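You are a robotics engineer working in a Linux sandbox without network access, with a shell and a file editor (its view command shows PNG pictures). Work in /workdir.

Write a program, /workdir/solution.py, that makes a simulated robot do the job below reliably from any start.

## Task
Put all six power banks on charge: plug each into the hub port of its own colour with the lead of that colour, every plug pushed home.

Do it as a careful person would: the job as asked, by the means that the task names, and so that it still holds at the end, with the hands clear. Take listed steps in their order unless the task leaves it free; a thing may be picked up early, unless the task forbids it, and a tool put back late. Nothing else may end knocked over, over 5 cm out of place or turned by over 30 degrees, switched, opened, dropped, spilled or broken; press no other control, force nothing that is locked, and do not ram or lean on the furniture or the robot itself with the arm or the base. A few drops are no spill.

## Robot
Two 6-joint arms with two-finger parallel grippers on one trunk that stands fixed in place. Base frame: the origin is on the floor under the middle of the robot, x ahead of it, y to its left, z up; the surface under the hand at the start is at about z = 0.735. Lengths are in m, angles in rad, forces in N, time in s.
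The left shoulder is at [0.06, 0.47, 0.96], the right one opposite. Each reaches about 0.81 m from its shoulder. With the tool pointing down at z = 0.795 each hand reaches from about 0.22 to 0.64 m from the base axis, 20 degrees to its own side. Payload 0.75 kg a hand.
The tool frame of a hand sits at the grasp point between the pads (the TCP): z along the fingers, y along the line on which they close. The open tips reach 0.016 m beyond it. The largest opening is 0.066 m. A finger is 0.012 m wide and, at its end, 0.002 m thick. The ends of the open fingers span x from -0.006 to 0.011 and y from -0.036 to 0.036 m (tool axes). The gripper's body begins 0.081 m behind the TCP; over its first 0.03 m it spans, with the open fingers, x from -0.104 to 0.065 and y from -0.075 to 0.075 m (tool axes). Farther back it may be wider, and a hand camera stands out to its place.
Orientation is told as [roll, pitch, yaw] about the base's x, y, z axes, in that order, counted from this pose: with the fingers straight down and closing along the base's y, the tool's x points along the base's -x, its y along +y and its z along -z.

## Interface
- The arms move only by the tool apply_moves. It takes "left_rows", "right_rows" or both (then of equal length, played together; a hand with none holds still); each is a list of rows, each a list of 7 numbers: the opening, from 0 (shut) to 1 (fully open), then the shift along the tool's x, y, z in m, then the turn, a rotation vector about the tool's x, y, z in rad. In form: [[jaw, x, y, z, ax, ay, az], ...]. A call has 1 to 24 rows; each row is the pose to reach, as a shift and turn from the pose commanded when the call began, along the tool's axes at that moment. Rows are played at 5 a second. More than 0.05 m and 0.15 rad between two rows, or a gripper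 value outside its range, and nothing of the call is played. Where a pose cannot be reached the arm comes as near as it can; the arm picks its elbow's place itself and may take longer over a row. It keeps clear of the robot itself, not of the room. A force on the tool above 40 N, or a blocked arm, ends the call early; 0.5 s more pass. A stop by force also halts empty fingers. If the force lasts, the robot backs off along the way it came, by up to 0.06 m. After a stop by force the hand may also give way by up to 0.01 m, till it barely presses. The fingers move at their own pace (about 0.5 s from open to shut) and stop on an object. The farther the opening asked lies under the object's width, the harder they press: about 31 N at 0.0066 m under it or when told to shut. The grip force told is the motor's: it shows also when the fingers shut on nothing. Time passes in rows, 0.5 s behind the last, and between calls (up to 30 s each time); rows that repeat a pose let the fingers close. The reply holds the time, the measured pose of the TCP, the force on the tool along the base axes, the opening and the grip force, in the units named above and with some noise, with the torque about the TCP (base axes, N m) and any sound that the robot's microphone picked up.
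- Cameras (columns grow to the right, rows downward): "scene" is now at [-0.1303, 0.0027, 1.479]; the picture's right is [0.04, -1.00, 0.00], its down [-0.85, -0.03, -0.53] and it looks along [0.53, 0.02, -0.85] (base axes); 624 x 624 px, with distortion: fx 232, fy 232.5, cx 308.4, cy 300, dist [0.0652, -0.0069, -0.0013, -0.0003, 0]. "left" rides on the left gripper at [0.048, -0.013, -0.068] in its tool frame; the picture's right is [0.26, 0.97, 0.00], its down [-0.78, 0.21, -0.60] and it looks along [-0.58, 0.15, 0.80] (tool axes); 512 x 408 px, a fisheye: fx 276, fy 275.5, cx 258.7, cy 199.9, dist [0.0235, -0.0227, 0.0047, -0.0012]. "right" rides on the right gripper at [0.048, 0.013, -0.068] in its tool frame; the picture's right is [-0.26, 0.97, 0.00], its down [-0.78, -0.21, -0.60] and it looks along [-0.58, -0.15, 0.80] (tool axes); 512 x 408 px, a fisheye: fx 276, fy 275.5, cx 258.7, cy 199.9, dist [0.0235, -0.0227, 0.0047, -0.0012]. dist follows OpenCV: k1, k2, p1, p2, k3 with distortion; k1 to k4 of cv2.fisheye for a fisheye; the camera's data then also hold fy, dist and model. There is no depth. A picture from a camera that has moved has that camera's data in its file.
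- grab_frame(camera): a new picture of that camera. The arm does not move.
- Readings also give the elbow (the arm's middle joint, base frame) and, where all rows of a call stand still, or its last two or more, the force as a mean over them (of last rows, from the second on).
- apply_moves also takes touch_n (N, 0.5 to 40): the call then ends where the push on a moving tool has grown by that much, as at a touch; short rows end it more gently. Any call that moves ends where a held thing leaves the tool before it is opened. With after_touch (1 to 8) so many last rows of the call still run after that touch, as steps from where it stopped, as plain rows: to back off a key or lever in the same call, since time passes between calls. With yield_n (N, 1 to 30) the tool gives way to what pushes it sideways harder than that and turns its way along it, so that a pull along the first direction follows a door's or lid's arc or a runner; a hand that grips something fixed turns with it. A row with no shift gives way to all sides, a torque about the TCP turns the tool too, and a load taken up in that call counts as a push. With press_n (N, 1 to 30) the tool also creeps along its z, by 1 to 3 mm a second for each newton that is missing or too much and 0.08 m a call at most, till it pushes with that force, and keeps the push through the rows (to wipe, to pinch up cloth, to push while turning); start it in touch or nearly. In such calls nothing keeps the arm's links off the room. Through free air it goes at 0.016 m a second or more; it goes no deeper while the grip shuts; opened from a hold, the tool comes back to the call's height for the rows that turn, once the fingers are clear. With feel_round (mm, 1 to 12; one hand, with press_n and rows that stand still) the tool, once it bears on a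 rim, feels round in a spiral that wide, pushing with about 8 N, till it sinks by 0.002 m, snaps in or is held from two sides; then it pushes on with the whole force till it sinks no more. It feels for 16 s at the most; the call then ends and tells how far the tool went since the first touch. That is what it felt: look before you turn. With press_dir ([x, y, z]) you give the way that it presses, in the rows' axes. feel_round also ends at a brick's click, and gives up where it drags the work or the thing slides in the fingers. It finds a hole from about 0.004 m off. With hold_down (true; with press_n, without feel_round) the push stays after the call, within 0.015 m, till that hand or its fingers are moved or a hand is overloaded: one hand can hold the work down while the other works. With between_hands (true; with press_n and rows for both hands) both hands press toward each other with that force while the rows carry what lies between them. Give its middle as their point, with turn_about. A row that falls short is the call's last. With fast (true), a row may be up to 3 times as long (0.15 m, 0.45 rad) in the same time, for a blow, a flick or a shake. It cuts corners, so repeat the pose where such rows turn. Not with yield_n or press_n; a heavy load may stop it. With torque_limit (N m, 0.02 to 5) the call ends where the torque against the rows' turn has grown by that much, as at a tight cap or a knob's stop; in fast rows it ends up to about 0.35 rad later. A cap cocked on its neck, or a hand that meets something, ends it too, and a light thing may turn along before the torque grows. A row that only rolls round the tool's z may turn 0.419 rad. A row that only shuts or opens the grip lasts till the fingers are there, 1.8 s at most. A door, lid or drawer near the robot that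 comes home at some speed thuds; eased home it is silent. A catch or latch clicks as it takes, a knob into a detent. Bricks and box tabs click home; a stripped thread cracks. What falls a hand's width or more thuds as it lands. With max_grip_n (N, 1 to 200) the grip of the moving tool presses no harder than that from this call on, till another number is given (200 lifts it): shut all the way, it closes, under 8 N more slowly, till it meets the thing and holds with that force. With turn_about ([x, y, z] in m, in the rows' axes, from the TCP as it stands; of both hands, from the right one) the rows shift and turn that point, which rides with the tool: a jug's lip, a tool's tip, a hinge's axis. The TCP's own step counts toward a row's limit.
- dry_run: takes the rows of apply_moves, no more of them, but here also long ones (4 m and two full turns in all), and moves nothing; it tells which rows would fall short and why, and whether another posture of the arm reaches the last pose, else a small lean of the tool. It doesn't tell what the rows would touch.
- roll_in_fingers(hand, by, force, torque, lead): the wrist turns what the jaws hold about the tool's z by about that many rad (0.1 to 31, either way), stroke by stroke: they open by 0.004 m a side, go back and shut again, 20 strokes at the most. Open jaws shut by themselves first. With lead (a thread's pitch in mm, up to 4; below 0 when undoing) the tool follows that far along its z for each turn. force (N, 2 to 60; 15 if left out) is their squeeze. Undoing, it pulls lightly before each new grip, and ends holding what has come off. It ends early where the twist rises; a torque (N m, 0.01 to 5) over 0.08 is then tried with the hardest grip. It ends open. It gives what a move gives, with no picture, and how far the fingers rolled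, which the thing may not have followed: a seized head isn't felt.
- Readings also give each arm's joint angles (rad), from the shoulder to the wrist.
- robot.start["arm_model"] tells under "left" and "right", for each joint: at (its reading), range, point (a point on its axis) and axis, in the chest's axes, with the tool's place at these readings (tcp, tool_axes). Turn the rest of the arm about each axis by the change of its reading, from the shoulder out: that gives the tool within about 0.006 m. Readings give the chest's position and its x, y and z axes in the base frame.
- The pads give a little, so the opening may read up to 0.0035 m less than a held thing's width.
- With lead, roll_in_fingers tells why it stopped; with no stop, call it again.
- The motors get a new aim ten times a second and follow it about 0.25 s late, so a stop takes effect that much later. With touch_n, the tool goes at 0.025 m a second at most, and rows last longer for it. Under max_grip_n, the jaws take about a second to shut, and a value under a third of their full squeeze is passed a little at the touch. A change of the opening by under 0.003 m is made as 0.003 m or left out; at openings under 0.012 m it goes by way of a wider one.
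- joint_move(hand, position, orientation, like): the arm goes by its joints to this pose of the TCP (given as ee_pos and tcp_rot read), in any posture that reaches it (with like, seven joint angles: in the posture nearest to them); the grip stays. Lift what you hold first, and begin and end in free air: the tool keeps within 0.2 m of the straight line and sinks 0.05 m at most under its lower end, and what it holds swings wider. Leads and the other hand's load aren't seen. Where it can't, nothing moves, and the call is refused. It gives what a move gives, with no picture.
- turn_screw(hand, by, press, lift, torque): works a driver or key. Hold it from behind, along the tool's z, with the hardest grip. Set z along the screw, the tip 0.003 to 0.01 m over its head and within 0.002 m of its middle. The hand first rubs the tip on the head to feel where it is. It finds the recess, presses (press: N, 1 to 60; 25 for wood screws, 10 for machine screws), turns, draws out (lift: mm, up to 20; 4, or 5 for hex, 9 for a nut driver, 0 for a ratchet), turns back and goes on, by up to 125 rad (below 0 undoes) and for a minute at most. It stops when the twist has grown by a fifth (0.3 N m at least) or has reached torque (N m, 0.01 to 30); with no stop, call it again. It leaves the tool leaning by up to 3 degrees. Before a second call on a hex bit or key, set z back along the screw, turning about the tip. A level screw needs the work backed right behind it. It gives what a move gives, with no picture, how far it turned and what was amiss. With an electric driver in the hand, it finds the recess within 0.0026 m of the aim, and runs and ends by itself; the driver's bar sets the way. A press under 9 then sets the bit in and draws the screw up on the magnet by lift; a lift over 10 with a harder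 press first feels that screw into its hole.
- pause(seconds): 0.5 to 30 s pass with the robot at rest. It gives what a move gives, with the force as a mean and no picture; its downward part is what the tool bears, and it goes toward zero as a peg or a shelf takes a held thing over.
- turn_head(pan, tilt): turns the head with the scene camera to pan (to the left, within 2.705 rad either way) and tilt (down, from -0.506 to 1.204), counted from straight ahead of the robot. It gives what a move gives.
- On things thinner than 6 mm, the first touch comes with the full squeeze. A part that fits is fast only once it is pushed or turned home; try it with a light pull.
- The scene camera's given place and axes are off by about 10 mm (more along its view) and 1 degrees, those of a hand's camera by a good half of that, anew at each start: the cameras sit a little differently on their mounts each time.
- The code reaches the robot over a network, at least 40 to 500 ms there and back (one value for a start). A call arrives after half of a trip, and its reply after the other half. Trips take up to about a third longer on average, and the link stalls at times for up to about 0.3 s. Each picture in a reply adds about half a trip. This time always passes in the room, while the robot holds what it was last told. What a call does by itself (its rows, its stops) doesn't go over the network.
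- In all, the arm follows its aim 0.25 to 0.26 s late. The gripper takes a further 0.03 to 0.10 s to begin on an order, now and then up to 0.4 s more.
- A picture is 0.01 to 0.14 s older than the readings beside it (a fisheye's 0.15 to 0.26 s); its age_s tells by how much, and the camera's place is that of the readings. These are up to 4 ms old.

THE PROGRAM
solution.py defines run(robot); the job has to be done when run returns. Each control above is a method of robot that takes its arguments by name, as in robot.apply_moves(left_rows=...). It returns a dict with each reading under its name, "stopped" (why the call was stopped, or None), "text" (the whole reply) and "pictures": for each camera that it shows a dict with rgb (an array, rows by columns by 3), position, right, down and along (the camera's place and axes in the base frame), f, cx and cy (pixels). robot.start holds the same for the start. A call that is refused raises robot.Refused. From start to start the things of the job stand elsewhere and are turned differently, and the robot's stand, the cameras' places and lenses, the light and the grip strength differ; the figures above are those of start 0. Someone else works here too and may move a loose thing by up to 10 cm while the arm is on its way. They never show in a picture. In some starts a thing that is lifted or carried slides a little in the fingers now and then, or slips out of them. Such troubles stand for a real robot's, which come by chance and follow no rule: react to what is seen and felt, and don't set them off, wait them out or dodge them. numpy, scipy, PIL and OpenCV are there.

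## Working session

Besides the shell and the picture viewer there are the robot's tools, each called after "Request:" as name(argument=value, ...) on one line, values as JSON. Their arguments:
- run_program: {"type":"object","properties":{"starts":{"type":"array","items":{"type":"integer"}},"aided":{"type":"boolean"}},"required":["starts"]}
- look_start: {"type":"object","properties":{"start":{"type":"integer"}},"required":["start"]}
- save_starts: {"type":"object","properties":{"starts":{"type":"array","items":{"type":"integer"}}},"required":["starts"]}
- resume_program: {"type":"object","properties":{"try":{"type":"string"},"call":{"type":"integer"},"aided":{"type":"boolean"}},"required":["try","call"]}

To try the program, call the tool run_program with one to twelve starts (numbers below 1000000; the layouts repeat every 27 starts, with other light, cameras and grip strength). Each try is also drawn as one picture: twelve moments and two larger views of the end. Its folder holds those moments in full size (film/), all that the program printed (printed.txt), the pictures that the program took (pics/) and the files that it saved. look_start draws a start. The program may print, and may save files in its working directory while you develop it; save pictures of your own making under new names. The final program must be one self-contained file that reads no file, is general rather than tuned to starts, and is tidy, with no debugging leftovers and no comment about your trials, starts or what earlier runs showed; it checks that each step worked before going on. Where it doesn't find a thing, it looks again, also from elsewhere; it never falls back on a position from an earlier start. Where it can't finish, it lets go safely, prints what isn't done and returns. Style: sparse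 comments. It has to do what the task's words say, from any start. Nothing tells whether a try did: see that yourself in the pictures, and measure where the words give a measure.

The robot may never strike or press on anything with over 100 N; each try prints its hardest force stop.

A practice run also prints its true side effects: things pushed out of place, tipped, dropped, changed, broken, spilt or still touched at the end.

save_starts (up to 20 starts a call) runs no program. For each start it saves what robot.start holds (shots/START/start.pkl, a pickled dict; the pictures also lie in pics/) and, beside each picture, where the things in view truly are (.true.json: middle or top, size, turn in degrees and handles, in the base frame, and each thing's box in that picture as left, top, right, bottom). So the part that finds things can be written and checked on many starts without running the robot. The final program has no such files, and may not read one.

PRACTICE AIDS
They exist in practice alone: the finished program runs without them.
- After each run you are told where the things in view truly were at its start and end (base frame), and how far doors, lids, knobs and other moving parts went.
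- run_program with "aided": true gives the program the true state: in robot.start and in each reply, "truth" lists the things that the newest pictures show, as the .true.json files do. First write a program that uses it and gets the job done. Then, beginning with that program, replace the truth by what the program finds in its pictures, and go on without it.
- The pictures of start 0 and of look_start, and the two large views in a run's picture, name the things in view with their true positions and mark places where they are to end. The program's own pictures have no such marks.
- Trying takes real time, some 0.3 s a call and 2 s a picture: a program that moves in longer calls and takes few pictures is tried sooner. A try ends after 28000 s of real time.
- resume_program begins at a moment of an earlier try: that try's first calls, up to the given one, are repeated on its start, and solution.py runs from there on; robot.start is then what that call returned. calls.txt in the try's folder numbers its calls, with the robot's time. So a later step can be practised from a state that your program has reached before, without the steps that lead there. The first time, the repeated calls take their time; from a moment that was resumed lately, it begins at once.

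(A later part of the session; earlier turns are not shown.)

View /workdir/tmp/a.png

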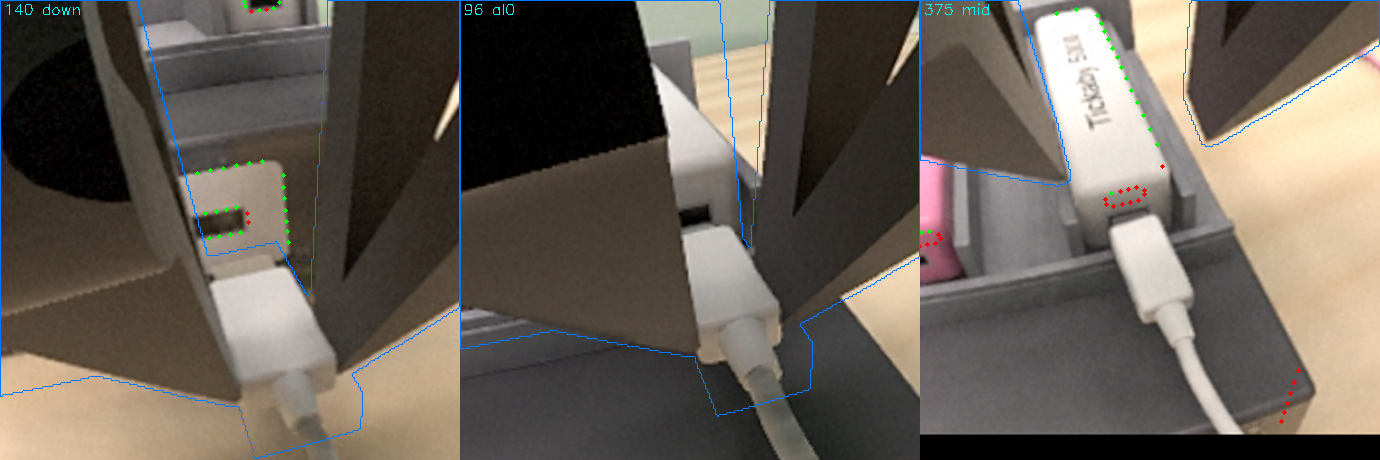

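```bash
cd /workdir; ls; wc -l src/*.py; cat build.py; cat xlib.py; cat ed.py; cat dev.py; cat summ.py
```

```text
an1.py
an10.py
an11.py
an12.py
an2.py
an3.py
an4.py
an5.py
an6.py
an7.py
an8.py
an9.py
ba0.py
ba1.py
ba2.py
ba3.py
ba4.py
build.py
cam.py
colstat.py
dev.py
ed.py
edge0.py
exp1.py
exp2.py
exp3.py
exp4.py
exp5.py
exp6.py
fing0.py
fing1.py
fing2.py
kin.py
lay.py
lib0.py
mont.py
pics
plat.py
runs
shots
solution.py
src
start0
summ.py
t_f.py
t_hold.py
t_hub.py
t_ov.py
t_ov2.py
t_ov3.py
t_ov4.py
t_ov5.py
t_pl.py
t_plan.py
t_post.py
t_st.py
tmp
v1.py
w0.py
xlib.py
  173 src/a_base.py
  137 src/b_fit.py
   63 src/b_hand.py
   87 src/c_station.py
   93 src/c_tplug.py
  177 src/d_arm.py
   32 src/e_room.py
  154 src/f_plan.py
  490 src/g_job.py
    5 src/h_run.py
 1411 total
import glob,sys
src=''.join(open(f).read() for f in sorted(glob.glob('/workdir/src/*.py')))
for f in sys.argv[1:]: src+='\n'+open(f).read()
open('/workdir/solution.py','w').write(src)


import pickle, traceback
np.set_printoptions(suppress=True,linewidth=250,precision=1)
PLAYS=[]; CALLS=[0]; SHOTS=[]; LIMIT=[8]; JOB=[None]
def log(*a): print(*a)
class Rec:
    def __init__(s,r): s.r=r; s.start=r.start; s.Refused=r.Refused
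    def __getattr__(s,name):
        f=getattr(s.r,name)
        def g(**kw):
            CALLS[0]+=1; return f(**kw)
        return g
def show(T): return '%s %s'%(T[:3,3]*1e3,rotvec(T)/DEG)
def shot(a,tag,margin=2):
    p=a.look(margin); j=JOB[0]
    SHOTS.append(dict(tag=tag,n=CALLS[0],hand=a.hand,cam=p.cam,tool=a.tool,read=a.read,mount=a.mount,width=a.width,lens=(p.f,p.c,p.k),S=j.station,home=set(j.home),told=p.told))
    print('[%d]'%CALLS[0],end='')
    return p
def txt(a): return [l for l in a.reply['text'].split('\n') if not l.startswith(('left_','right_','chest','head','time','left j','right j'))]
_play=Arm.play
def play(self,aims,jaw=None,**how):
    try: _play(self,aims,jaw,**how)
    finally:
        r=self.reply; h=self.hand
        PLAYS.append(dict(n=CALLS[0],hand=h,aim=self.aim,read=self.read,q=self.q,lag=self.lag,force=self.force,ft=r[h+'_ft_force'],torque=r[h+'_torque'],J=self.forward(self.q)[1],raw=r[h+'_joint angles'],text=txt(self),last=aims[-3:],keys=[k for k in r if 'mean' in k]))
Arm.play=play
def run(robot):
    job=JOB[0]=Job(Rec(robot))
    try: job.work()
    except Exception: traceback.print_exc(file=__import__('sys').stdout)
    finally:
        pickle.dump(SHOTS,open('shots.pkl','wb')); pickle.dump(PLAYS,open('plays.pkl','wb'))
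        print(' '*2300); print('RESULT',len(job.home),'home; tries',sum(job.tries.values()),'missing',' '.join(COLOURS[k[0]][0]+'WN'[k[1]] for k in KEYS if k not in job.home))
def sub(f,a,b,cnt=1):
    f='/workdir/src/'+f+'.py'; s=open(f).read(); assert a in s,(f,a); open(f,'w').write(s.replace(a,b) if cnt==0 else s.replace(a,b,cnt))
def cut(f,a,b,new):
    f='/workdir/src/'+f+'.py'; s=open(f).read(); i=s.index(a); j=s.index(b,i) if b else len(s); open(f,'w').write(s[:i]+new+s[j:])
import glob,pickle,json,sys,os
src=''.join(open(f).read() for f in sorted(glob.glob('/workdir/src/*.py')))
open('/workdir/tmp/all.py','w').write(src)
exec(compile(src,'/workdir/tmp/all.py','exec'))
def loadpic(path):
    d=json.load(open(path.replace('.png','.json'))); d['rgb']=cv2.imread(path)[:,:,::-1].copy(); return Picture(d)
from mont import mont
np.set_printoptions(suppress=True,linewidth=200,precision=3)
def topic(d):
    p=Picture(dict(rgb=d['rgb'],f=d['lens'][0][0],fy=d['lens'][0][1],cx=d['lens'][1][0],cy=d['lens'][1][1],dist=d['lens'][2],model='fisheye',position=d['cam'][:3,3],right=d['cam'][:3,0],down=d['cam'][:3,1],along=d['cam'][:3,2]))
    if d.get('mount') is not None: p.hidden=finger_shadow(p,d['mount'],d['width'],2)
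    return p
def log(*a): print(*a)
def show(T): return '%s %s'%(T[:3,3]*1e3,rotvec(T)/DEG)
def shots(run):
    if isinstance(run,int): run=sorted(glob.glob('/workdir/runs/%03d_*'%run))[0]
    elif not run.startswith('/'): run=sorted(glob.glob('/workdir/runs/'+run+'*'))[0]
    L=pickle.load(open(run+'/shots.pkl','rb')); out={}
    F=sorted([f for f in glob.glob(run+'/pics/*.png') if 'scene' not in f],key=lambda f:int(os.path.basename(f).split('_')[0]))[-len(L):]
    for d,f in zip(L,F):
        assert d['hand'] in os.path.basename(f)
        d['file']=f; out[d['n']]=d
    return out
def getpic(d):
    if 'rgb' not in d: d['rgb']=cv2.imread(d['file'])[:,:,::-1].copy()
    return topic(d)

def sheet(S,ns,out,cols=3,scale=0.8,crop=None,over=None):
    ims=[]
    for n in ns:
        d=S[n]; p=getpic(d); im=d['rgb'].copy()
        if over: im=over(d,p,im)
        im=np.ascontiguousarray(im[::-1,::-1])
        if crop: im=im[crop[1]:crop[3],crop[0]:crop[2]]
        im=cv2.resize(np.ascontiguousarray(im),None,fx=scale,fy=scale,interpolation=cv2.INTER_CUBIC if scale>1 else cv2.INTER_AREA)
        cv2.putText(im,'%d %s'%(n,d['tag']),(3,14),0,0.5,(0,255,255),1); ims.append(im)
    mont(ims,out,cols,1.0,flip=False)
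import sys,re,glob
def summ(f,only=False):
    out=[]; line=''; al=0; pushes=[]; gl=0
    def flush():
        nonlocal line,al,pushes
        if al: line+=' al%d'%al; al=0
        if pushes: line+=' push<%s,%s>%s'%(pushes[-1][0],pushes[-1][1],'*' if any(p[2] for p in pushes) else ''); pushes=[]
    for l in open(f):
        calls=re.findall(r'\[(\d+)\]',l); t=re.sub(r'^(\[\d+\])+','',l).strip()
        if calls: n=calls[-1]
        if t.startswith('PLAN'):
            m=re.match(r'PLAN (\w+) (\w+) plug cost (\S+) (\w+) (\S+) (\w+) (dock|\S)',t); line+='[%s] %s%s c%s %s %s%s%s:'%(n,m[2][0],m[1][0].upper(),m[3],m[4][0],m[5],' T'*(m[6]=='True'),'' if m[7]=='dock' else ' RELAY')
        elif t.startswith(('mid','near','open')): line+=' '+t[0]+(t.split()[1][1:] if t.split()[1][0]=='0' else '1')
        elif re.match(r'al\d',t):
            if pushes: flush()
            al+=1
        elif t.startswith('push'):
            m=re.match(r'push (\S+) \[ *(\S+)',t); pushes.append((m[1],m[2],'snap' in t))
        elif t.startswith('seat'):
            flush(); m=re.search(r'p (\d+) (\S+) \[ *(\S+)',t); line+=' seat(%s,%s,%s)'%(m[1],m[2],m[3])
        elif t.startswith(('HOME','STEP')):
            flush(); w=t.split(); out.append(line+' '+w[0]+' '+w[2][0]+w[1][0].upper()); line=''
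        elif 'looking again' in t or 'Traceback' in t or 'Error' in t or t.startswith('NOTE'):
            flush(); out.append(line+' !! [%s] '%n+t.replace('; looking again','')); line=''
        elif t.startswith('SHORT'): flush(); line+=' '+t[:70]
        elif t.startswith('RESULT'): out.append(t)
        if 'SLID' in t: line+=' SLID'
    for l in out:
        if not only or not re.search(r'^\[\d+\] \w\w c\S+ \w \S+: m\S+ n\S+ o\S+ al\d push<[^>]*>\* seat\([^)]*\) HOME',l): print(l)
if __name__=='__main__':
    only='-q' in sys.argv
    for a in sys.argv[1:]:
        for d in sorted(glob.glob('runs/'+a+('*' if '_' not in a else ''))): print('==',d[5:]); summ(d+'/printed.txt',only)
```

```bash
cd /workdir; cat src/a_base.py src/b_fit.py src/b_hand.py
```

```text
"""Puts six power banks on charge: each lead's wide plug into the hub, its narrow plug into the bank."""
from collections import Counter, namedtuple

import cv2
import numpy as np
from scipy.ndimage import gaussian_filter1d, map_coordinates
from scipy.spatial.transform import Rotation

MM = 0.001
DEG = np.pi / 180
TABLE = 0.735
COLOURS = ("red", "yellow", "green", "blue", "pink", "white")
WHITE = 5
DOWN = np.diag([-1.0, 1.0, -1.0])
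EX, EY, EZ = np.eye(3)


# ---------------------------------------------------------------- geometry

def pose(p=(0, 0, 0), R=None):
    T = np.eye(4)
    T[:3, 3] = p
    if R is not None:
        T[:3, :3] = R
    return T


def rot(v):
    return cv2.Rodrigues(np.array(v, float))[0]


def rotvec(R):
    return Rotation.from_matrix(R[:3, :3]).as_rotvec()


def inv(T):
    return pose(-T[:3, :3].T @ T[:3, 3], T[:3, :3].T)


def put(T, X):
    return np.asarray(X, float) @ T[:3, :3].T + T[:3, 3]


def twist(x):
    return pose(x[:3], rot(x[3:6]))


def untwist(T):
    return np.r_[T[:3, 3], rotvec(T)]


def flat(x, y, z, yaw):
    return pose((x, y, z), rot((0, 0, yaw)))


def heading(T):
    return np.arctan2(T[1, 0], T[0, 0])


def corners(lo, hi):
    return np.array([(x, y, z) for x in (lo[0], hi[0]) for y in (lo[1], hi[1]) for z in (lo[2], hi[2])])


def wrap(a):
    return (a + np.pi) % (2 * np.pi) - np.pi


def norm(v):
    return float(np.linalg.norm(v))


def ramp(v, lo, hi):
    return np.clip((v - lo) / (hi - lo), 0, 1)


# ---------------------------------------------------------------- pictures

class Picture:
    def __init__(self, data):
        self.rgb = np.asarray(data["rgb"]).astype(np.float32)
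        self.h, self.w = self.rgb.shape[:2]
        self.f = np.array([data["f"], data.get("fy", data["f"])])
        self.c = np.array([data["cx"], data["cy"]])
        self.k = np.r_[np.asarray(data.get("dist", ()), float), np.zeros(5)][:5]
        self.fisheye = data.get("model") == "fisheye"
        u, _, v = np.linalg.svd(np.array([data["right"], data["down"], data["along"]], float).T)
        self.told = pose(data["position"], u @ v)
        self.cam = self.told
        self.hidden = np.zeros((self.h, self.w), bool)
        self._maps = None

    def project(self, X):
        """Pixels of points given in the camera's axes."""
        k = self.k
        if self.fisheye:
            r = np.hypot(X[..., 0], X[..., 1]) + 1e-12
            t = np.arctan2(r, X[..., 2])
            s = np.minimum(t * t, 2.0)
            xy = X[..., :2] * (t * (1 + s * (k[0] + s * (k[1] + s * (k[2] + s * k[3])))) / r)[..., None]
        else:
            z = np.maximum(X[..., 2], 1e-3)
            a, b = X[..., 0] / z, X[..., 1] / z
            s = np.minimum(a * a + b * b, 5.0)
            g = 1 + s * (k[0] + s * (k[1] + s * k[4]))
            xy = np.stack([a * g + 2 * k[2] * a * b + k[3] * (s + 2 * a * a),
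                           b * g + k[2] * (s + 2 * b * b) + 2 * k[3] * a * b], -1)
        return xy * self.f + self.c

    def rays(self, uv):
        """Directions in the base frame that the pixels of a fisheye look along."""
        xy = (np.asarray(uv, float) - self.c) / self.f
        r = np.linalg.norm(xy, axis=-1, keepdims=True) + 1e-12
        t, k = r, self.k
        for _ in range(5):
            s = t * t
            t = r / (1 + s * (k[0] + s * (k[1] + s * (k[2] + s * k[3]))))
        return np.concatenate([xy / r * np.sin(t), np.cos(t)], -1) @ self.cam[:3, :3].T

    def pixels(self, X):
        return self.project(put(inv(self.cam), X))

    def inside(self, uv, margin=2):
        ok = (uv > margin).all(-1) & (uv[..., 0] < self.w - 1 - margin) & (uv[..., 1] < self.h - 1 - margin)
        if self.fisheye:
            ok &= np.linalg.norm(uv - self.c, axis=-1) < 0.555 * self.w - margin
        return ok

    def lookup(self, image, uv):
        u = np.clip(np.rint(uv[..., 0]).astype(int), 0, self.w - 1)
        v = np.clip(np.rint(uv[..., 1]).astype(int), 0, self.h - 1)
        return image[..., v, u]

    def outline(self, corners, grow=0):
        """The pixels that a convex body covers."""
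        t = np.linspace(0, 1, 9)[:, None, None, None]
        P = put(inv(self.cam), (corners[:, None] * t + corners[None] * (1 - t)).reshape(-1, 3))
        mask = np.zeros((self.h, self.w), np.uint8)
        P = P[P[:, 2] > 0.002]
        if len(P):
            cv2.fillConvexPoly(mask, cv2.convexHull(np.rint(8 * self.project(P)).astype(np.int32)), 1, shift=3)
        return cv2.dilate(mask, cv2.getStructuringElement(cv2.MORPH_ELLIPSE, (2 * grow + 1,) * 2)) > 0

    def sees(self, uv, margin=2):
        return self.inside(uv, margin) & ~self.lookup(self.hidden, uv)

    @property
    def maps(self):
        """How much each pixel looks like each colour, judged against the table's wood."""
        if self._maps is None:
            rgb = cv2.GaussianBlur(self.rgb, (0, 0), 0.7)
            log = np.log(rgb + 8)
            a, b = log[..., 0] - log[..., 1], log[..., 2] - log[..., 1]
            wood = (a > 0.02) & (a < 0.3) & (b < -0.08) & (b > -0.4) & (rgb[..., 1] > 110)
            if wood.sum() > 200:
                wood &= rgb[..., 1] >= np.percentile(rgb[..., 1][wood], 40)
                a0, b0, blue = np.median(a[wood]), np.median(b[wood]), np.median(rgb[..., 2][wood])
            else:
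                a0, b0, blue = 0.14, -0.21, 150.0
            a, b = a - a0, b - b0
            hue, strength = np.degrees(np.arctan2(b, a)), np.hypot(a, b)
            lit = ramp(rgb.max(-1), 35, 55)
            maps = [ramp(abs((hue - mid + 180) % 360 - 180), half + 8, half) * ramp(strength, lo, 1.6 * lo) * lit
                    for mid, half, lo in ((3, 14, 0.3), (-90, 20, 0.28), (-155, 20, 0.25), (123, 17, 0.36), (48, 18, 0.2))]
            maps.append(ramp(b, -0.45 * b0, -0.75 * b0) * ramp(strength, 0.5, 0.4) * ramp(a, 0.08, 0.02)
                        * ramp(rgb[..., 2], 0.7 * blue, 0.95 * blue))
            self._maps = np.array(maps, np.float32)
        return self._maps

    def from_above(self, image, xs, ys, z):
        """The image as it falls on a level plane; rows follow x and columns y."""
        X, Y = np.meshgrid(xs, ys, indexing="ij")
        uv = self.pixels(np.stack([X, Y, np.full_like(X, z)], -1)).astype(np.float32)
        return cv2.remap(image, uv[..., 0], uv[..., 1], cv2.INTER_LINEAR), self.sees(uv)


# ---------------------------------------------------------------- fitting models to pictures

class Edges:
    """Points on a model's edges: place, way along, way out, and the colour mix that drops outward (zero: any)."""

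    def __init__(self):
        self.rows = []

    def add(self, a, b, count, out, tint=(0, 0, 0), group=0, part=0):
        a, b = np.asarray(a, float), np.asarray(b, float)
        rows = np.tile([*a, *((b - a) / norm(b - a)), *out, *tint, group, part], (count, 1))
        rows[:, :3] += np.outer((np.arange(count) + 0.5) / count, b - a)
        self.rows.append(rows)

    def add_box(self, eye, lo, hi, radius, spacing, tint, group, part=0, lit=False):
        """The outline of a box with rounded edges; if `lit`, only its top face shows the tint."""
        lo, hi = np.add(lo, radius), np.subtract(hi, radius)
        for k, along in enumerate(np.eye(3)):
            i, j = (k + 1) % 3, (k + 2) % 3
            for a, b in ((-1, -1), (-1, 1), (1, -1), (1, 1)):
                p, corner = lo.copy(), np.zeros(3)
                p[i], p[j], corner[i], corner[j] = (hi if a > 0 else lo)[i], (hi if b > 0 else lo)[j], a, b
                ray = eye - p
                facing = corner * ray > radius
                out = np.zeros(3)
                out[i], out[j] = -ray[j], ray[i]
                out /= norm(out)
                ends, count = np.array([p, p + (hi[k] - lo[k]) * along]), max(2, round((hi[k] - lo[k]) / spacing))
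                if facing.sum() == 1:
                    out *= np.sign(out @ corner)
                    if not lit or facing[2] and corner[2] > 0:
                        self.add(*ends + radius * out, count, out, tint, group, part)
                    elif abs(out) @ (~facing * (hi - lo)) > 0.003:
                        self.add(*ends + radius * out, count, out, (0, 0, 0), group, part)
                elif lit and facing.sum() == 2 and corner[2] > 0:
                    self.add(*ends + radius * corner / 2 ** 0.5, count, -out * np.sign(out[2]), tint, group, part)

    def array(self):
        return np.vstack([np.zeros((0, 14))] + self.rows)


def find_edges(pic, uv, normal, tint, reach):
    s = np.arange(-reach - 2, reach + 2.01, 0.5)
    q = (uv[:, None] + s[None, :, None] * normal[:, None]).astype(np.float32)
    slope = -2 * gaussian_filter1d(cv2.remap(pic.rgb, q[..., 0], q[..., 1], cv2.INTER_CUBIC), 1.3, axis=1, order=1, mode="nearest")
    f = np.where(tint.any(1)[:, None], (slope * tint[:, None]).sum(-1), np.linalg.norm(slope, axis=-1) / 1.5)
    a, b, c = f[:, 3:-5], f[:, 4:-4], f[:, 5:-3]
    rank = np.where((b >= a) & (b > c), np.maximum(b, 0) ** 0.7 * np.exp(-0.6 * (s[4:-4] / reach) ** 2), 0)
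    i, k = np.arange(len(uv)), rank.argmax(1)
    a, b, c = a[i, k], b[i, k], c[i, k]
    found = rank[i, k] > 0
    return s[k + 4] + found * 0.25 * (a - c) / np.minimum(a - 2 * b + c, -1e-6), found * ramp(b, 2.0, 8.0)


class Fit:
    """Moves a model from the pose X, by a twist about `pivot` with the spread `sigma`, till its edges lie on the pictures'.

    views: (picture, camera pose, function giving the visible edges for the model's pose in the camera).
    slack: (part, direction, spread) for parts that may shift by themselves.  Each group of edges may grow a little.
    """

    def __init__(self, views, X, pivot, sigma, reaches, start=None, slack=(), groups=0, grow=0.3):
        n = 6 + len(slack)
        sigma = np.r_[sigma, [s[2] for s in slack], [grow] * groups]
        x = np.zeros(len(sigma))
        if start is not None:
            x[:6] = untwist(inv(pivot) @ start @ inv(X) @ pivot)
        placed = lambda x: pivot @ twist(x) @ inv(pivot) @ X
        self.share, self.count = 0.0, 0
        self.good, self.used = np.zeros(0, bool), np.zeros((0, 14))
        for reach in reaches:
            J, r, w, used = [], [], [], []
            for pic, cam, edges_of in views:
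                M = inv(cam) @ placed(x)
                E = edges_of(M)
                ways = np.array([np.outer(E[:, 13] == part, way) for part, way, _ in slack]).reshape(len(slack), len(E), 3)
                P = put(M, E[:, :3] + np.tensordot(x[6:n], ways, 1))
                seen = pic.sees(pic.project(P), 3)
                if not seen.any():
                    continue
                E, P, ways = E[seen], P[seen], ways[:, seen]
                uv = pic.project(P)
                D = np.stack([(pic.project(P + 1e-5 * e) - uv) / 1e-5 for e in np.eye(3)], -1)
                t = np.einsum("nij,nj->ni", D, E[:, 3:6] @ M[:3, :3].T)
                normal = t[:, ::-1] * (1, -1) / np.linalg.norm(t, axis=1, keepdims=True)
                g = np.einsum("ni,nij->nj", normal, D)
                side = np.where((g * (E[:, 6:9] @ M[:3, :3].T)).sum(1) < 0, -1.0, 1.0)[:, None]
                normal, g = normal * side, g * side
                grown = E[:, 12:13] == np.arange(1, groups + 1)
                shift, weight = find_edges(pic, uv + normal * (grown @ x[n:])[:, None], normal, E[:, 9:12], reach)
                F = inv(cam) @ pivot
                arm = P - put(F, x[:3])
                J.append(np.hstack([g @ F[:3, :3], np.cross(arm, g) @ F[:3, :3], np.einsum("knj,nj->nk", ways, g @ M[:3, :3]), grown]))
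                r.append(shift), w.append(weight), used.append(E)
            if not J:
                break
            J, r, w, self.used = np.vstack(J), np.concatenate(r), np.concatenate(w), np.vstack(used)
            step, scale = np.zeros(len(x)), max(0.3 * reach, 0.4)
            for k in range(8):
                W = w / (1 + ((r - J @ step) / (scale * (1 + 3 * 0.4 ** k))) ** 2) ** 2 / (1.5 * scale) ** 2
                H = J.T @ (W[:, None] * J) + np.diag(sigma ** -2.0)
                step = np.linalg.solve(H, J.T @ (W * r) - x / sigma ** 2)
            x = x + step
            self.left = r - J @ step
            self.good = (abs(self.left) < 0.8) & (w > 0.3)
            self.count, self.share = int(self.good.sum()), float(self.good.mean())
        self.x, self.pose = x, placed(x)
        self.slack, self.merit = x[6:n], self.count - 0.5 * (len(self.good) - self.count) - 0.5 * norm(x / sigma) ** 2


def twists(x):
    T = np.tile(np.eye(4), (len(x), 1, 1))
    T[:, :3, :3], T[:, :3, 3] = Rotation.from_rotvec(x[:, 3:]).as_matrix(), x[:, :3]
    return T


def search(score, X, pivot, sigma, stages, tries=1200):
    """The pose near X that scores best: a seeded random search that narrows in stages."""
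    rng = np.random.default_rng(1)
    x = rng.normal(size=(4 * tries, 6)) * sigma
    x[0] = 0
    for k, stage in enumerate(stages):
        T = pivot @ twists(x) @ (inv(pivot) @ X)
        value = score(T, stage) - 0.002 * ((x / sigma) ** 2).sum(1)
        top = np.argsort(-value)[:tries // 20]
        best = T[top[0]], value[top[0]]
        elite = x[top]
        jitter = (elite[rng.integers(len(top), size=tries)] - elite[rng.integers(len(top), size=tries)]) * rng.uniform(0, 0.7, (tries, 1))
        x = elite[(len(top) * rng.random(tries) ** 2).astype(int)] + jitter + rng.normal(size=(tries, 6)) * sigma * 0.2 * 0.7 ** k
        x[:len(top)] = elite
    return best


def put_all(T, X):
    return np.einsum("kij,nj->kni", T[:, :3, :3], X, optimize=True) + T[:, None, :3, 3]


# ---------------------------------------------------------------- the fingers as their own camera sees them

TIP = 0.016


def finger_corner(width, side, which, z):
    """A point at height z on a long edge of a finger, in the tool's axes."""
    d = TIP - z
    x = -0.0049 - 0.36 * d if which.startswith("front") else 0.0049 + 0.2 * d
    out = 0.0017 + 0.443 * d if which.endswith("out") else 0.1 * d
    return np.array([x, side * (width / 2 + out), z])


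def finger_edges(width, M):
    E, dark = Edges(), (-0.33, -0.33, -0.33)
    for side in (1, -1):
        at = lambda which, z: finger_corner(width, side, which, z)
        if side * inv(M)[1, 3] < width / 2 - 0.003:
            E.add(at("front", 0.014), at("front", -0.035), 25, -EX, dark, 1)
            E.add(at("front", TIP) + 0.0015 * EX, at("back", TIP) - 0.0015 * EX, 8, EZ, dark, 1)
        E.add(at("back out", 0.014), at("back out", -0.022), 20, (1, side, 0), dark, 1)
    return E.array()


def finger_shadow(pic, mount, width, grow, sides=(1, -1)):
    """The pixels that the fingers cover."""
    mask = np.zeros((pic.h, pic.w), np.uint8)
    profile = ((-0.02, -0.026), (0.013, -0.026), (0.02, -0.033), (0.024, -0.042), (0.023, -0.05), (0.016, -0.06), (-0.033, -0.062))
    for side in sides:
        blade = [finger_corner(width, side, w, z) for w in ("front", "back", "back out", "front out") for z in (TIP, -0.03)]
        root = [(x, side * (width / 2 + out), z) for x, z in profile for out in (0.1 * (TIP - z), 0.028)]
        for corners in (np.array(blade), np.array(root)):
            t = np.linspace(0, 1, 9)[:, None, None, None]
            P = put(inv(mount), (corners[:, None] * t + corners[None] * (1 - t)).reshape(-1, 3))
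            outline = cv2.convexHull(np.rint(8 * pic.project(P[P[:, 2] > 0.002])).astype(np.int32))
            cv2.fillConvexPoly(mask, outline, 1, shift=3)
    return cv2.dilate(mask, cv2.getStructuringElement(cv2.MORPH_ELLIPSE, (2 * grow + 1,) * 2)) > 0


def fit_mount(shots, told):
    """The camera's true pose in the tool's axes, from pictures of the fingers at several openings."""
    probes = []
    for pic, width in shots:
        dark = ramp(pic.rgb.max(-1), 110, 80).astype(np.float32)
        within, beside = [], []
        for side in (1, -1):
            for z in (0.014, 0.01, 0.005, 0, -0.008, -0.016, -0.024):
                f, b, c = (finger_corner(width, side, w, z) for w in ("front", "back", "back out"))
                within += [f + 0.001 * EX, b, 0.9 * c + 0.1 * b]
                beside += [f - (0.002, side * 0.002, 0), c + (0.002, side * 0.003, 0)]
            beside += [(x, side * width / 2, 0.0205) for x in (-0.005, 0, 0.005)]
        probes.append((pic, {k: cv2.GaussianBlur(dark, (0, 0), k) for k in (8, 4, 2)}, np.array(within), np.array(beside)))

    def score(T, k):
        return sum(pic.lookup(dark[k], pic.project(put_all(T, a))).mean(1) - pic.lookup(dark[k], pic.project(put_all(T, b))).mean(1)
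                   for pic, dark, a, b in probes)

    sigma = np.r_[[0.009] * 3, [0.011] * 3]
    rough, _ = search(score, inv(told), pose(), sigma, (8, 8, 4, 4, 2, 2), 600)
    views = [(pic, pose(), lambda M, w=width: finger_edges(w, M)) for pic, width in shots]
    return Fit(views, inv(told), pose(), sigma, (8, 5, 3, 2, 1.5), start=rough, groups=1, grow=0.2)
```

```bash
cd /workdir; cat src/c_station.py src/c_tplug.py
```

```text
# ---------------------------------------------------------------- the station
# Its frame: on the table under the middle of the hub's front, x into the hub, y to the left.

PORT_Y = 0.154 - 0.056 * np.arange(6)
PORT_Z = 0.028
BANK_Y = PORT_Y - 0.028
BANK_X, BANK_Z, BANK_TOP = 0.0504, 0.074, 0.0864


def station_from_afar(pic):
    """The station's pose to about a centimetre, from the row of coloured banks and patches."""
    cell = 0.003
    xs, ys = np.arange(0.1, 1.0, cell), np.arange(-0.6, 0.6, cell)
    maps = pic.maps[:WHITE]
    layers = []
    for z, spots in ((BANK_TOP, [(x, y, k) for k in range(WHITE) for x in (0.055, 0.075, 0.1, 0.125, 0.14) for y in BANK_Y[k:k + 1]]),
                     (PORT_Z, [(0, PORT_Y[k] + d, k) for k in range(WHITE) for d in (-0.011, 0.011)])):
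        layers.append(([cv2.GaussianBlur(pic.from_above(m, xs, ys, TABLE + z)[0], (0, 0), 1.2) for m in maps], spots))
    pad, best = 75, (0, None)
    for yaw in np.arange(-40, 40.1, 1.5) * DEG:
        score = np.zeros((WHITE, len(xs) - 2 * pad, len(ys) - 2 * pad), np.float32)
        for images, spots in layers:
            for x, y, k in spots:
                i, j = np.rint(rot((0, 0, yaw))[:2, :2] @ (x, y) / cell).astype(int) + pad
                score[k] += images[k][i:i + score.shape[1], j:j + score.shape[2]] / 7
        total = np.sqrt(score).mean(0)
        i, j = np.unravel_index(total.argmax(), total.shape)
        if total[i, j] > best[0]:
            best = (total[i, j], flat(xs[i + pad], ys[j + pad], TABLE, yaw))
    return best


TINTS = np.array([[1, -0.55, -0.55], [0.4, 0.5, -1.1], [-0.7, 1.1, -0.4], [-0.6, -0.3, 1], [1, -1, 0.2], [0.2, 0.3, 0.5]])


def port_edges():
    E = Edges()
    for k in range(6):
        for centre, half, counts, cut, sign, group, part in (
                ((0, PORT_Y[k], PORT_Z), (0.017, 0.0137), (9, 7), 0.003, 1, 1, 0),
                ((-0.0003, PORT_Y[k], PORT_Z), (0.0073, 0.0034), (5, 2), 0.001, -1, 2 + k, 0),
                ((BANK_X, BANK_Y[k], BANK_Z), (0.0053, 0.0025), (4, 2), 0.0008, -1, 8 + k, 1 + k)):
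            for out, along, a, b, count in ((EZ, EY, half[1], half[0], counts[0]), (EY, EZ, half[0], half[1], counts[1])):
                for side in (1, -1):
                    mid = centre + side * a * out
                    E.add(mid - (b - cut) * along, mid + (b - cut) * along, count, side * out, sign * TINTS[k], group, part)
    return E.array()


PORT_EDGES = port_edges()


def station_edges(M, shifts, filled):
    """The edges of the patches, of the ports that aren't filled, of the banks and of the hub's front corners."""
    eye, banks, hub = inv(M)[:3, 3], Edges(), Edges()
    ray = PORT_EDGES[:, :3] - eye
    ports = PORT_EDGES[(ray[:, 0] > 0.25 * np.linalg.norm(ray, axis=1)) & ~np.isin(PORT_EDGES[:, 12], [2 + 6 * kind + k for k, kind in filled])]
    for k in np.flatnonzero(abs(BANK_Y - eye[1]) < 0.13):
        banks.add_box(eye, (BANK_X, BANK_Y[k] - 0.0115, 0.05), (0.146, BANK_Y[k] + 0.0115, BANK_TOP), 0.0033, 0.007, TINTS[k], 14, 1 + k)
    hub.add_box(eye, (0, -0.185, 0), (0.16, 0.185, 0.05), 0.0025, 0.007, (-0.33, -0.33, -0.33), 15)
    banks, hub = banks.array(), hub.array()
    E = np.vstack([ports, banks[(banks[:, 2] > 0.081) | (banks[:, 2] > 0.072) & (banks[:, 0] < 0.06)], hub[(hub[:, 0] < 0.01) & (hub[:, 5] > 0.9)]])
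    E[:, 1] += np.r_[0, shifts][E[:, 13].astype(int)]
    return E


def station_search(pic, S, pivot, sigma):
    """The station's pose in a hand camera's picture, roughly, from its colours."""
    spots, colour, sign = [], [], []
    for k in range(6):
        on = [(0, PORT_Y[k] + y, PORT_Z + z) for y, z in ((-0.012, 0.009), (0.012, 0.009), (-0.012, -0.009), (0.012, -0.009))]
        on += [(BANK_X, BANK_Y[k] + y, BANK_Z + 0.007) for y in (-0.007, 0.007)] + [(x, BANK_Y[k], BANK_TOP) for x in (0.06, 0.138)]
        off = [(0, PORT_Y[k] + y, PORT_Z + z) for y, z in ((-0.023, 0), (0.023, 0), (0, 0.02))]
        off += [(BANK_X - 0.003, BANK_Y[k], BANK_Z - 0.018)]
        spots, colour, sign = spots + on + off, colour + [k] * 12, sign + [1] * 8 + [-0.5] * 4
    spots, colour, sign = np.array(spots), np.array(colour), np.array(sign)
    maps = {k: np.array([cv2.GaussianBlur(m, (0, 0), k) ** (0.5 if k > 3 else 1) for m in pic.maps]) for k in (9, 5, 2)}

    def score(T, k):
        uv = pic.project(put_all(inv(pic.cam) @ T, spots))
        u, v = np.clip(np.rint(uv[..., 0]).astype(int), 0, pic.w - 1), np.clip(np.rint(uv[..., 1]).astype(int), 0, pic.h - 1)
        value = np.where(pic.sees(uv), maps[k][colour, v, u], 0.3)
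        return (value * (sign if k < 9 else sign > 0)).sum(1) / 48

    return search(score, S, pivot, sigma, (9, 9, 5, 5, 5, 2, 2, 2))


# ---------------------------------------------------------------- the plugs
# A plug's frame: in the middle of the face that the blade stands on, x along the blade, z out of a broad side.

WIDE, NARROW = 0, 1
BODY = np.array([(0.028, 0.016, 0.008), (0.024, 0.012, 0.008)])
BLADE = np.array([(0.0088, 0.0124, 0.0044), (0.0064, 0.0084, 0.0025)])
BOOT = [0.008, 0.0032, 0.00225]
ROUND = 0.0012
PLUG_TINTS = np.r_[TINTS[:WHITE], [[-0.5, 0.1, 1.2]]]


def plug_edges(kind, colour, M, lit=False, bare=True):
    eye, E, tint = inv(M)[:3, 3], Edges(), PLUG_TINTS[colour]
    body, blade = BODY[kind], BLADE[kind]
    E.add_box(eye, body * (-1, -0.5, -0.5), body * (0, 0.5, 0.5), ROUND, 0.0015, tint, 1, lit=lit)
    if bare:
        E.add_box(eye, blade * (0, -0.5, -0.5), blade * (1, 0.5, 0.5), 0.0003, 0.0015, (0, 0, 0), 2)
    for side in (1, -1):
        out = side * np.cross(EX, eye) / (norm(eye[1:]) + 1e-9)
        E.add(-(body[0] + 0.001) * EX + BOOT[1] * out, -(body[0] + BOOT[0]) * EX + BOOT[2] * out, 6, out, tint * (not lit), 3)
    E = E.array()
    # Drop points that lie in front of another part of the plug, or behind it.
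    ray = E[:, :3] - eye
    line = E[:, None, :3] + (ray / np.linalg.norm(ray, axis=1, keepdims=True))[:, None] * np.linspace(-0.03, 0.03, 61)[:, None]
    x, y, z = line[..., 0], abs(line[..., 1]), abs(line[..., 2])
    pad = 0.0006
    in_body = ((x < pad) & (x > -body[0] - pad) & (y < body[1] / 2 + pad) & (z < body[2] / 2 + pad)).any(1)
    in_boot = ((x < -body[0]) & (x > -body[0] - 2 * BOOT[0]) & (np.hypot(y, z) < BOOT[1] + pad)).any(1)
    return E[np.where(E[:, 12] == 1, ~in_boot, ~in_body)]


def lying(x, y, yaw, kind):
    """A plug flat on the table, with the middle of its body at x, y."""
    return flat(x, y, TABLE + BODY[kind][2] / 2, yaw) @ pose(BODY[kind][0] / 2 * EX)


def plug_probes(kind, colour, M, gap):
    """Points that must show the plug's colour (+1) and points that must not (-1), with weights."""
    E = plug_edges(kind, colour, M)
    rim = E[E[:, 12] != 2]
    core = [(-t * BODY[kind][0], 0, 0) for t in (0.3, 0.5, 0.7)] + [(-BODY[kind][0] - t * BOOT[0], 0, 0) for t in (0.3, 0.6, 0.9, 1.2)]
    on, off = np.r_[rim[:, :3] - gap * rim[:, 6:9], np.repeat(core, 3, 0)], rim[:, :3] + gap * rim[:, 6:9]
    return np.r_[on, off], np.r_[np.full(len(on), 1 / len(on)), np.full(len(off), -1 / len(off))]


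def colour_score(pic, image, P, weights):
    uv = pic.pixels(P)
    shade = cv2.remap(image, uv[..., 0].astype(np.float32), uv[..., 1].astype(np.float32), cv2.INTER_LINEAR)
    return np.where(pic.sees(uv), shade, 0.5 - 0.15 * np.sign(weights)) @ weights


def thick_spots(pic, colour, centre, radius):
    """Places on the table where the colour lies thicker than a cord."""
    cell = 0.001
    xs, ys = (np.arange(c - radius, c + radius, cell) for c in centre[:2])
    top, seen = pic.from_above(pic.maps[colour], xs, ys, TABLE + 0.005)
    top = top * seen
    fill = cv2.GaussianBlur(cv2.blur(top, (11, 11)), (0, 0), 3)
    broad = cv2.dilate(cv2.blur(top, (35, 35)), np.ones((25, 25))) > 0.9
    spots = []
    for i, j in sorted(np.argwhere((fill > 0.45) & ~broad & (fill == cv2.dilate(fill, np.ones((15, 15))))), key=lambda p: -fill[p[0], p[1]]):
        spot = np.array([xs[i], ys[j]])
        if all(norm(spot - other) > 0.012 for other in spots):
            spots.append(spot)
    return spots[:5]


def plug_guess(pic, colour, kind, spot):
    """The score and the pose on the table that best explain the colour near a spot."""
    def tried(x, y, yaw, span):
        X = lying(x, y, yaw, kind)
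        P, weights = plug_probes(kind, colour, inv(pic.cam) @ X, 0.0013)
        grid = np.array([(a, b, 0) for a in np.linspace(-span, span, 7) for b in np.linspace(-span, span, 7)])
        scores = colour_score(pic, pic.maps[colour], put(X, P) + grid[:, None], weights)
        k = scores.argmax()
        return scores[k], x + grid[k, 0], y + grid[k, 1], yaw

    rough = sorted((tried(*spot, yaw, 0.0048) for yaw in np.arange(0, 360, 15) * DEG), reverse=True)
    score, x, y, yaw = max(tried(x, y, yaw + d * DEG, 0.0018) for _, x, y, yaw in rough[:3] for d in (-5, 0, 5))
    return score, lying(x, y, yaw, kind)


def fit_plug(pic, key, X, sigma, starts=(), blade=True):
    """The best fit from each of the starts, and from a little nearer and farther along the line of sight."""
    colour, kind = key
    views = [(pic, pic.cam, lambda M: plug_edges(kind, colour, M, colour == WHITE, blade))]
    fit = lambda start: Fit(views, X, X @ pose((-0.6 * BODY[kind][0], 0, 0)), np.array(sigma), (5, 3, 2, 1.5), start=start, groups=3, grow=0.25)
    best = max(map(fit, starts or [X]), key=lambda fit: fit.merit)
    ray = best.pose[:3, 3] - pic.cam[:3, 3]
    others = [fit(pose(t * ray) @ best.pose) for t in (-0.04, 0.04)] if best.share < 0.9 else []
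    return max([best] + others, key=lambda fit: fit.merit)
```

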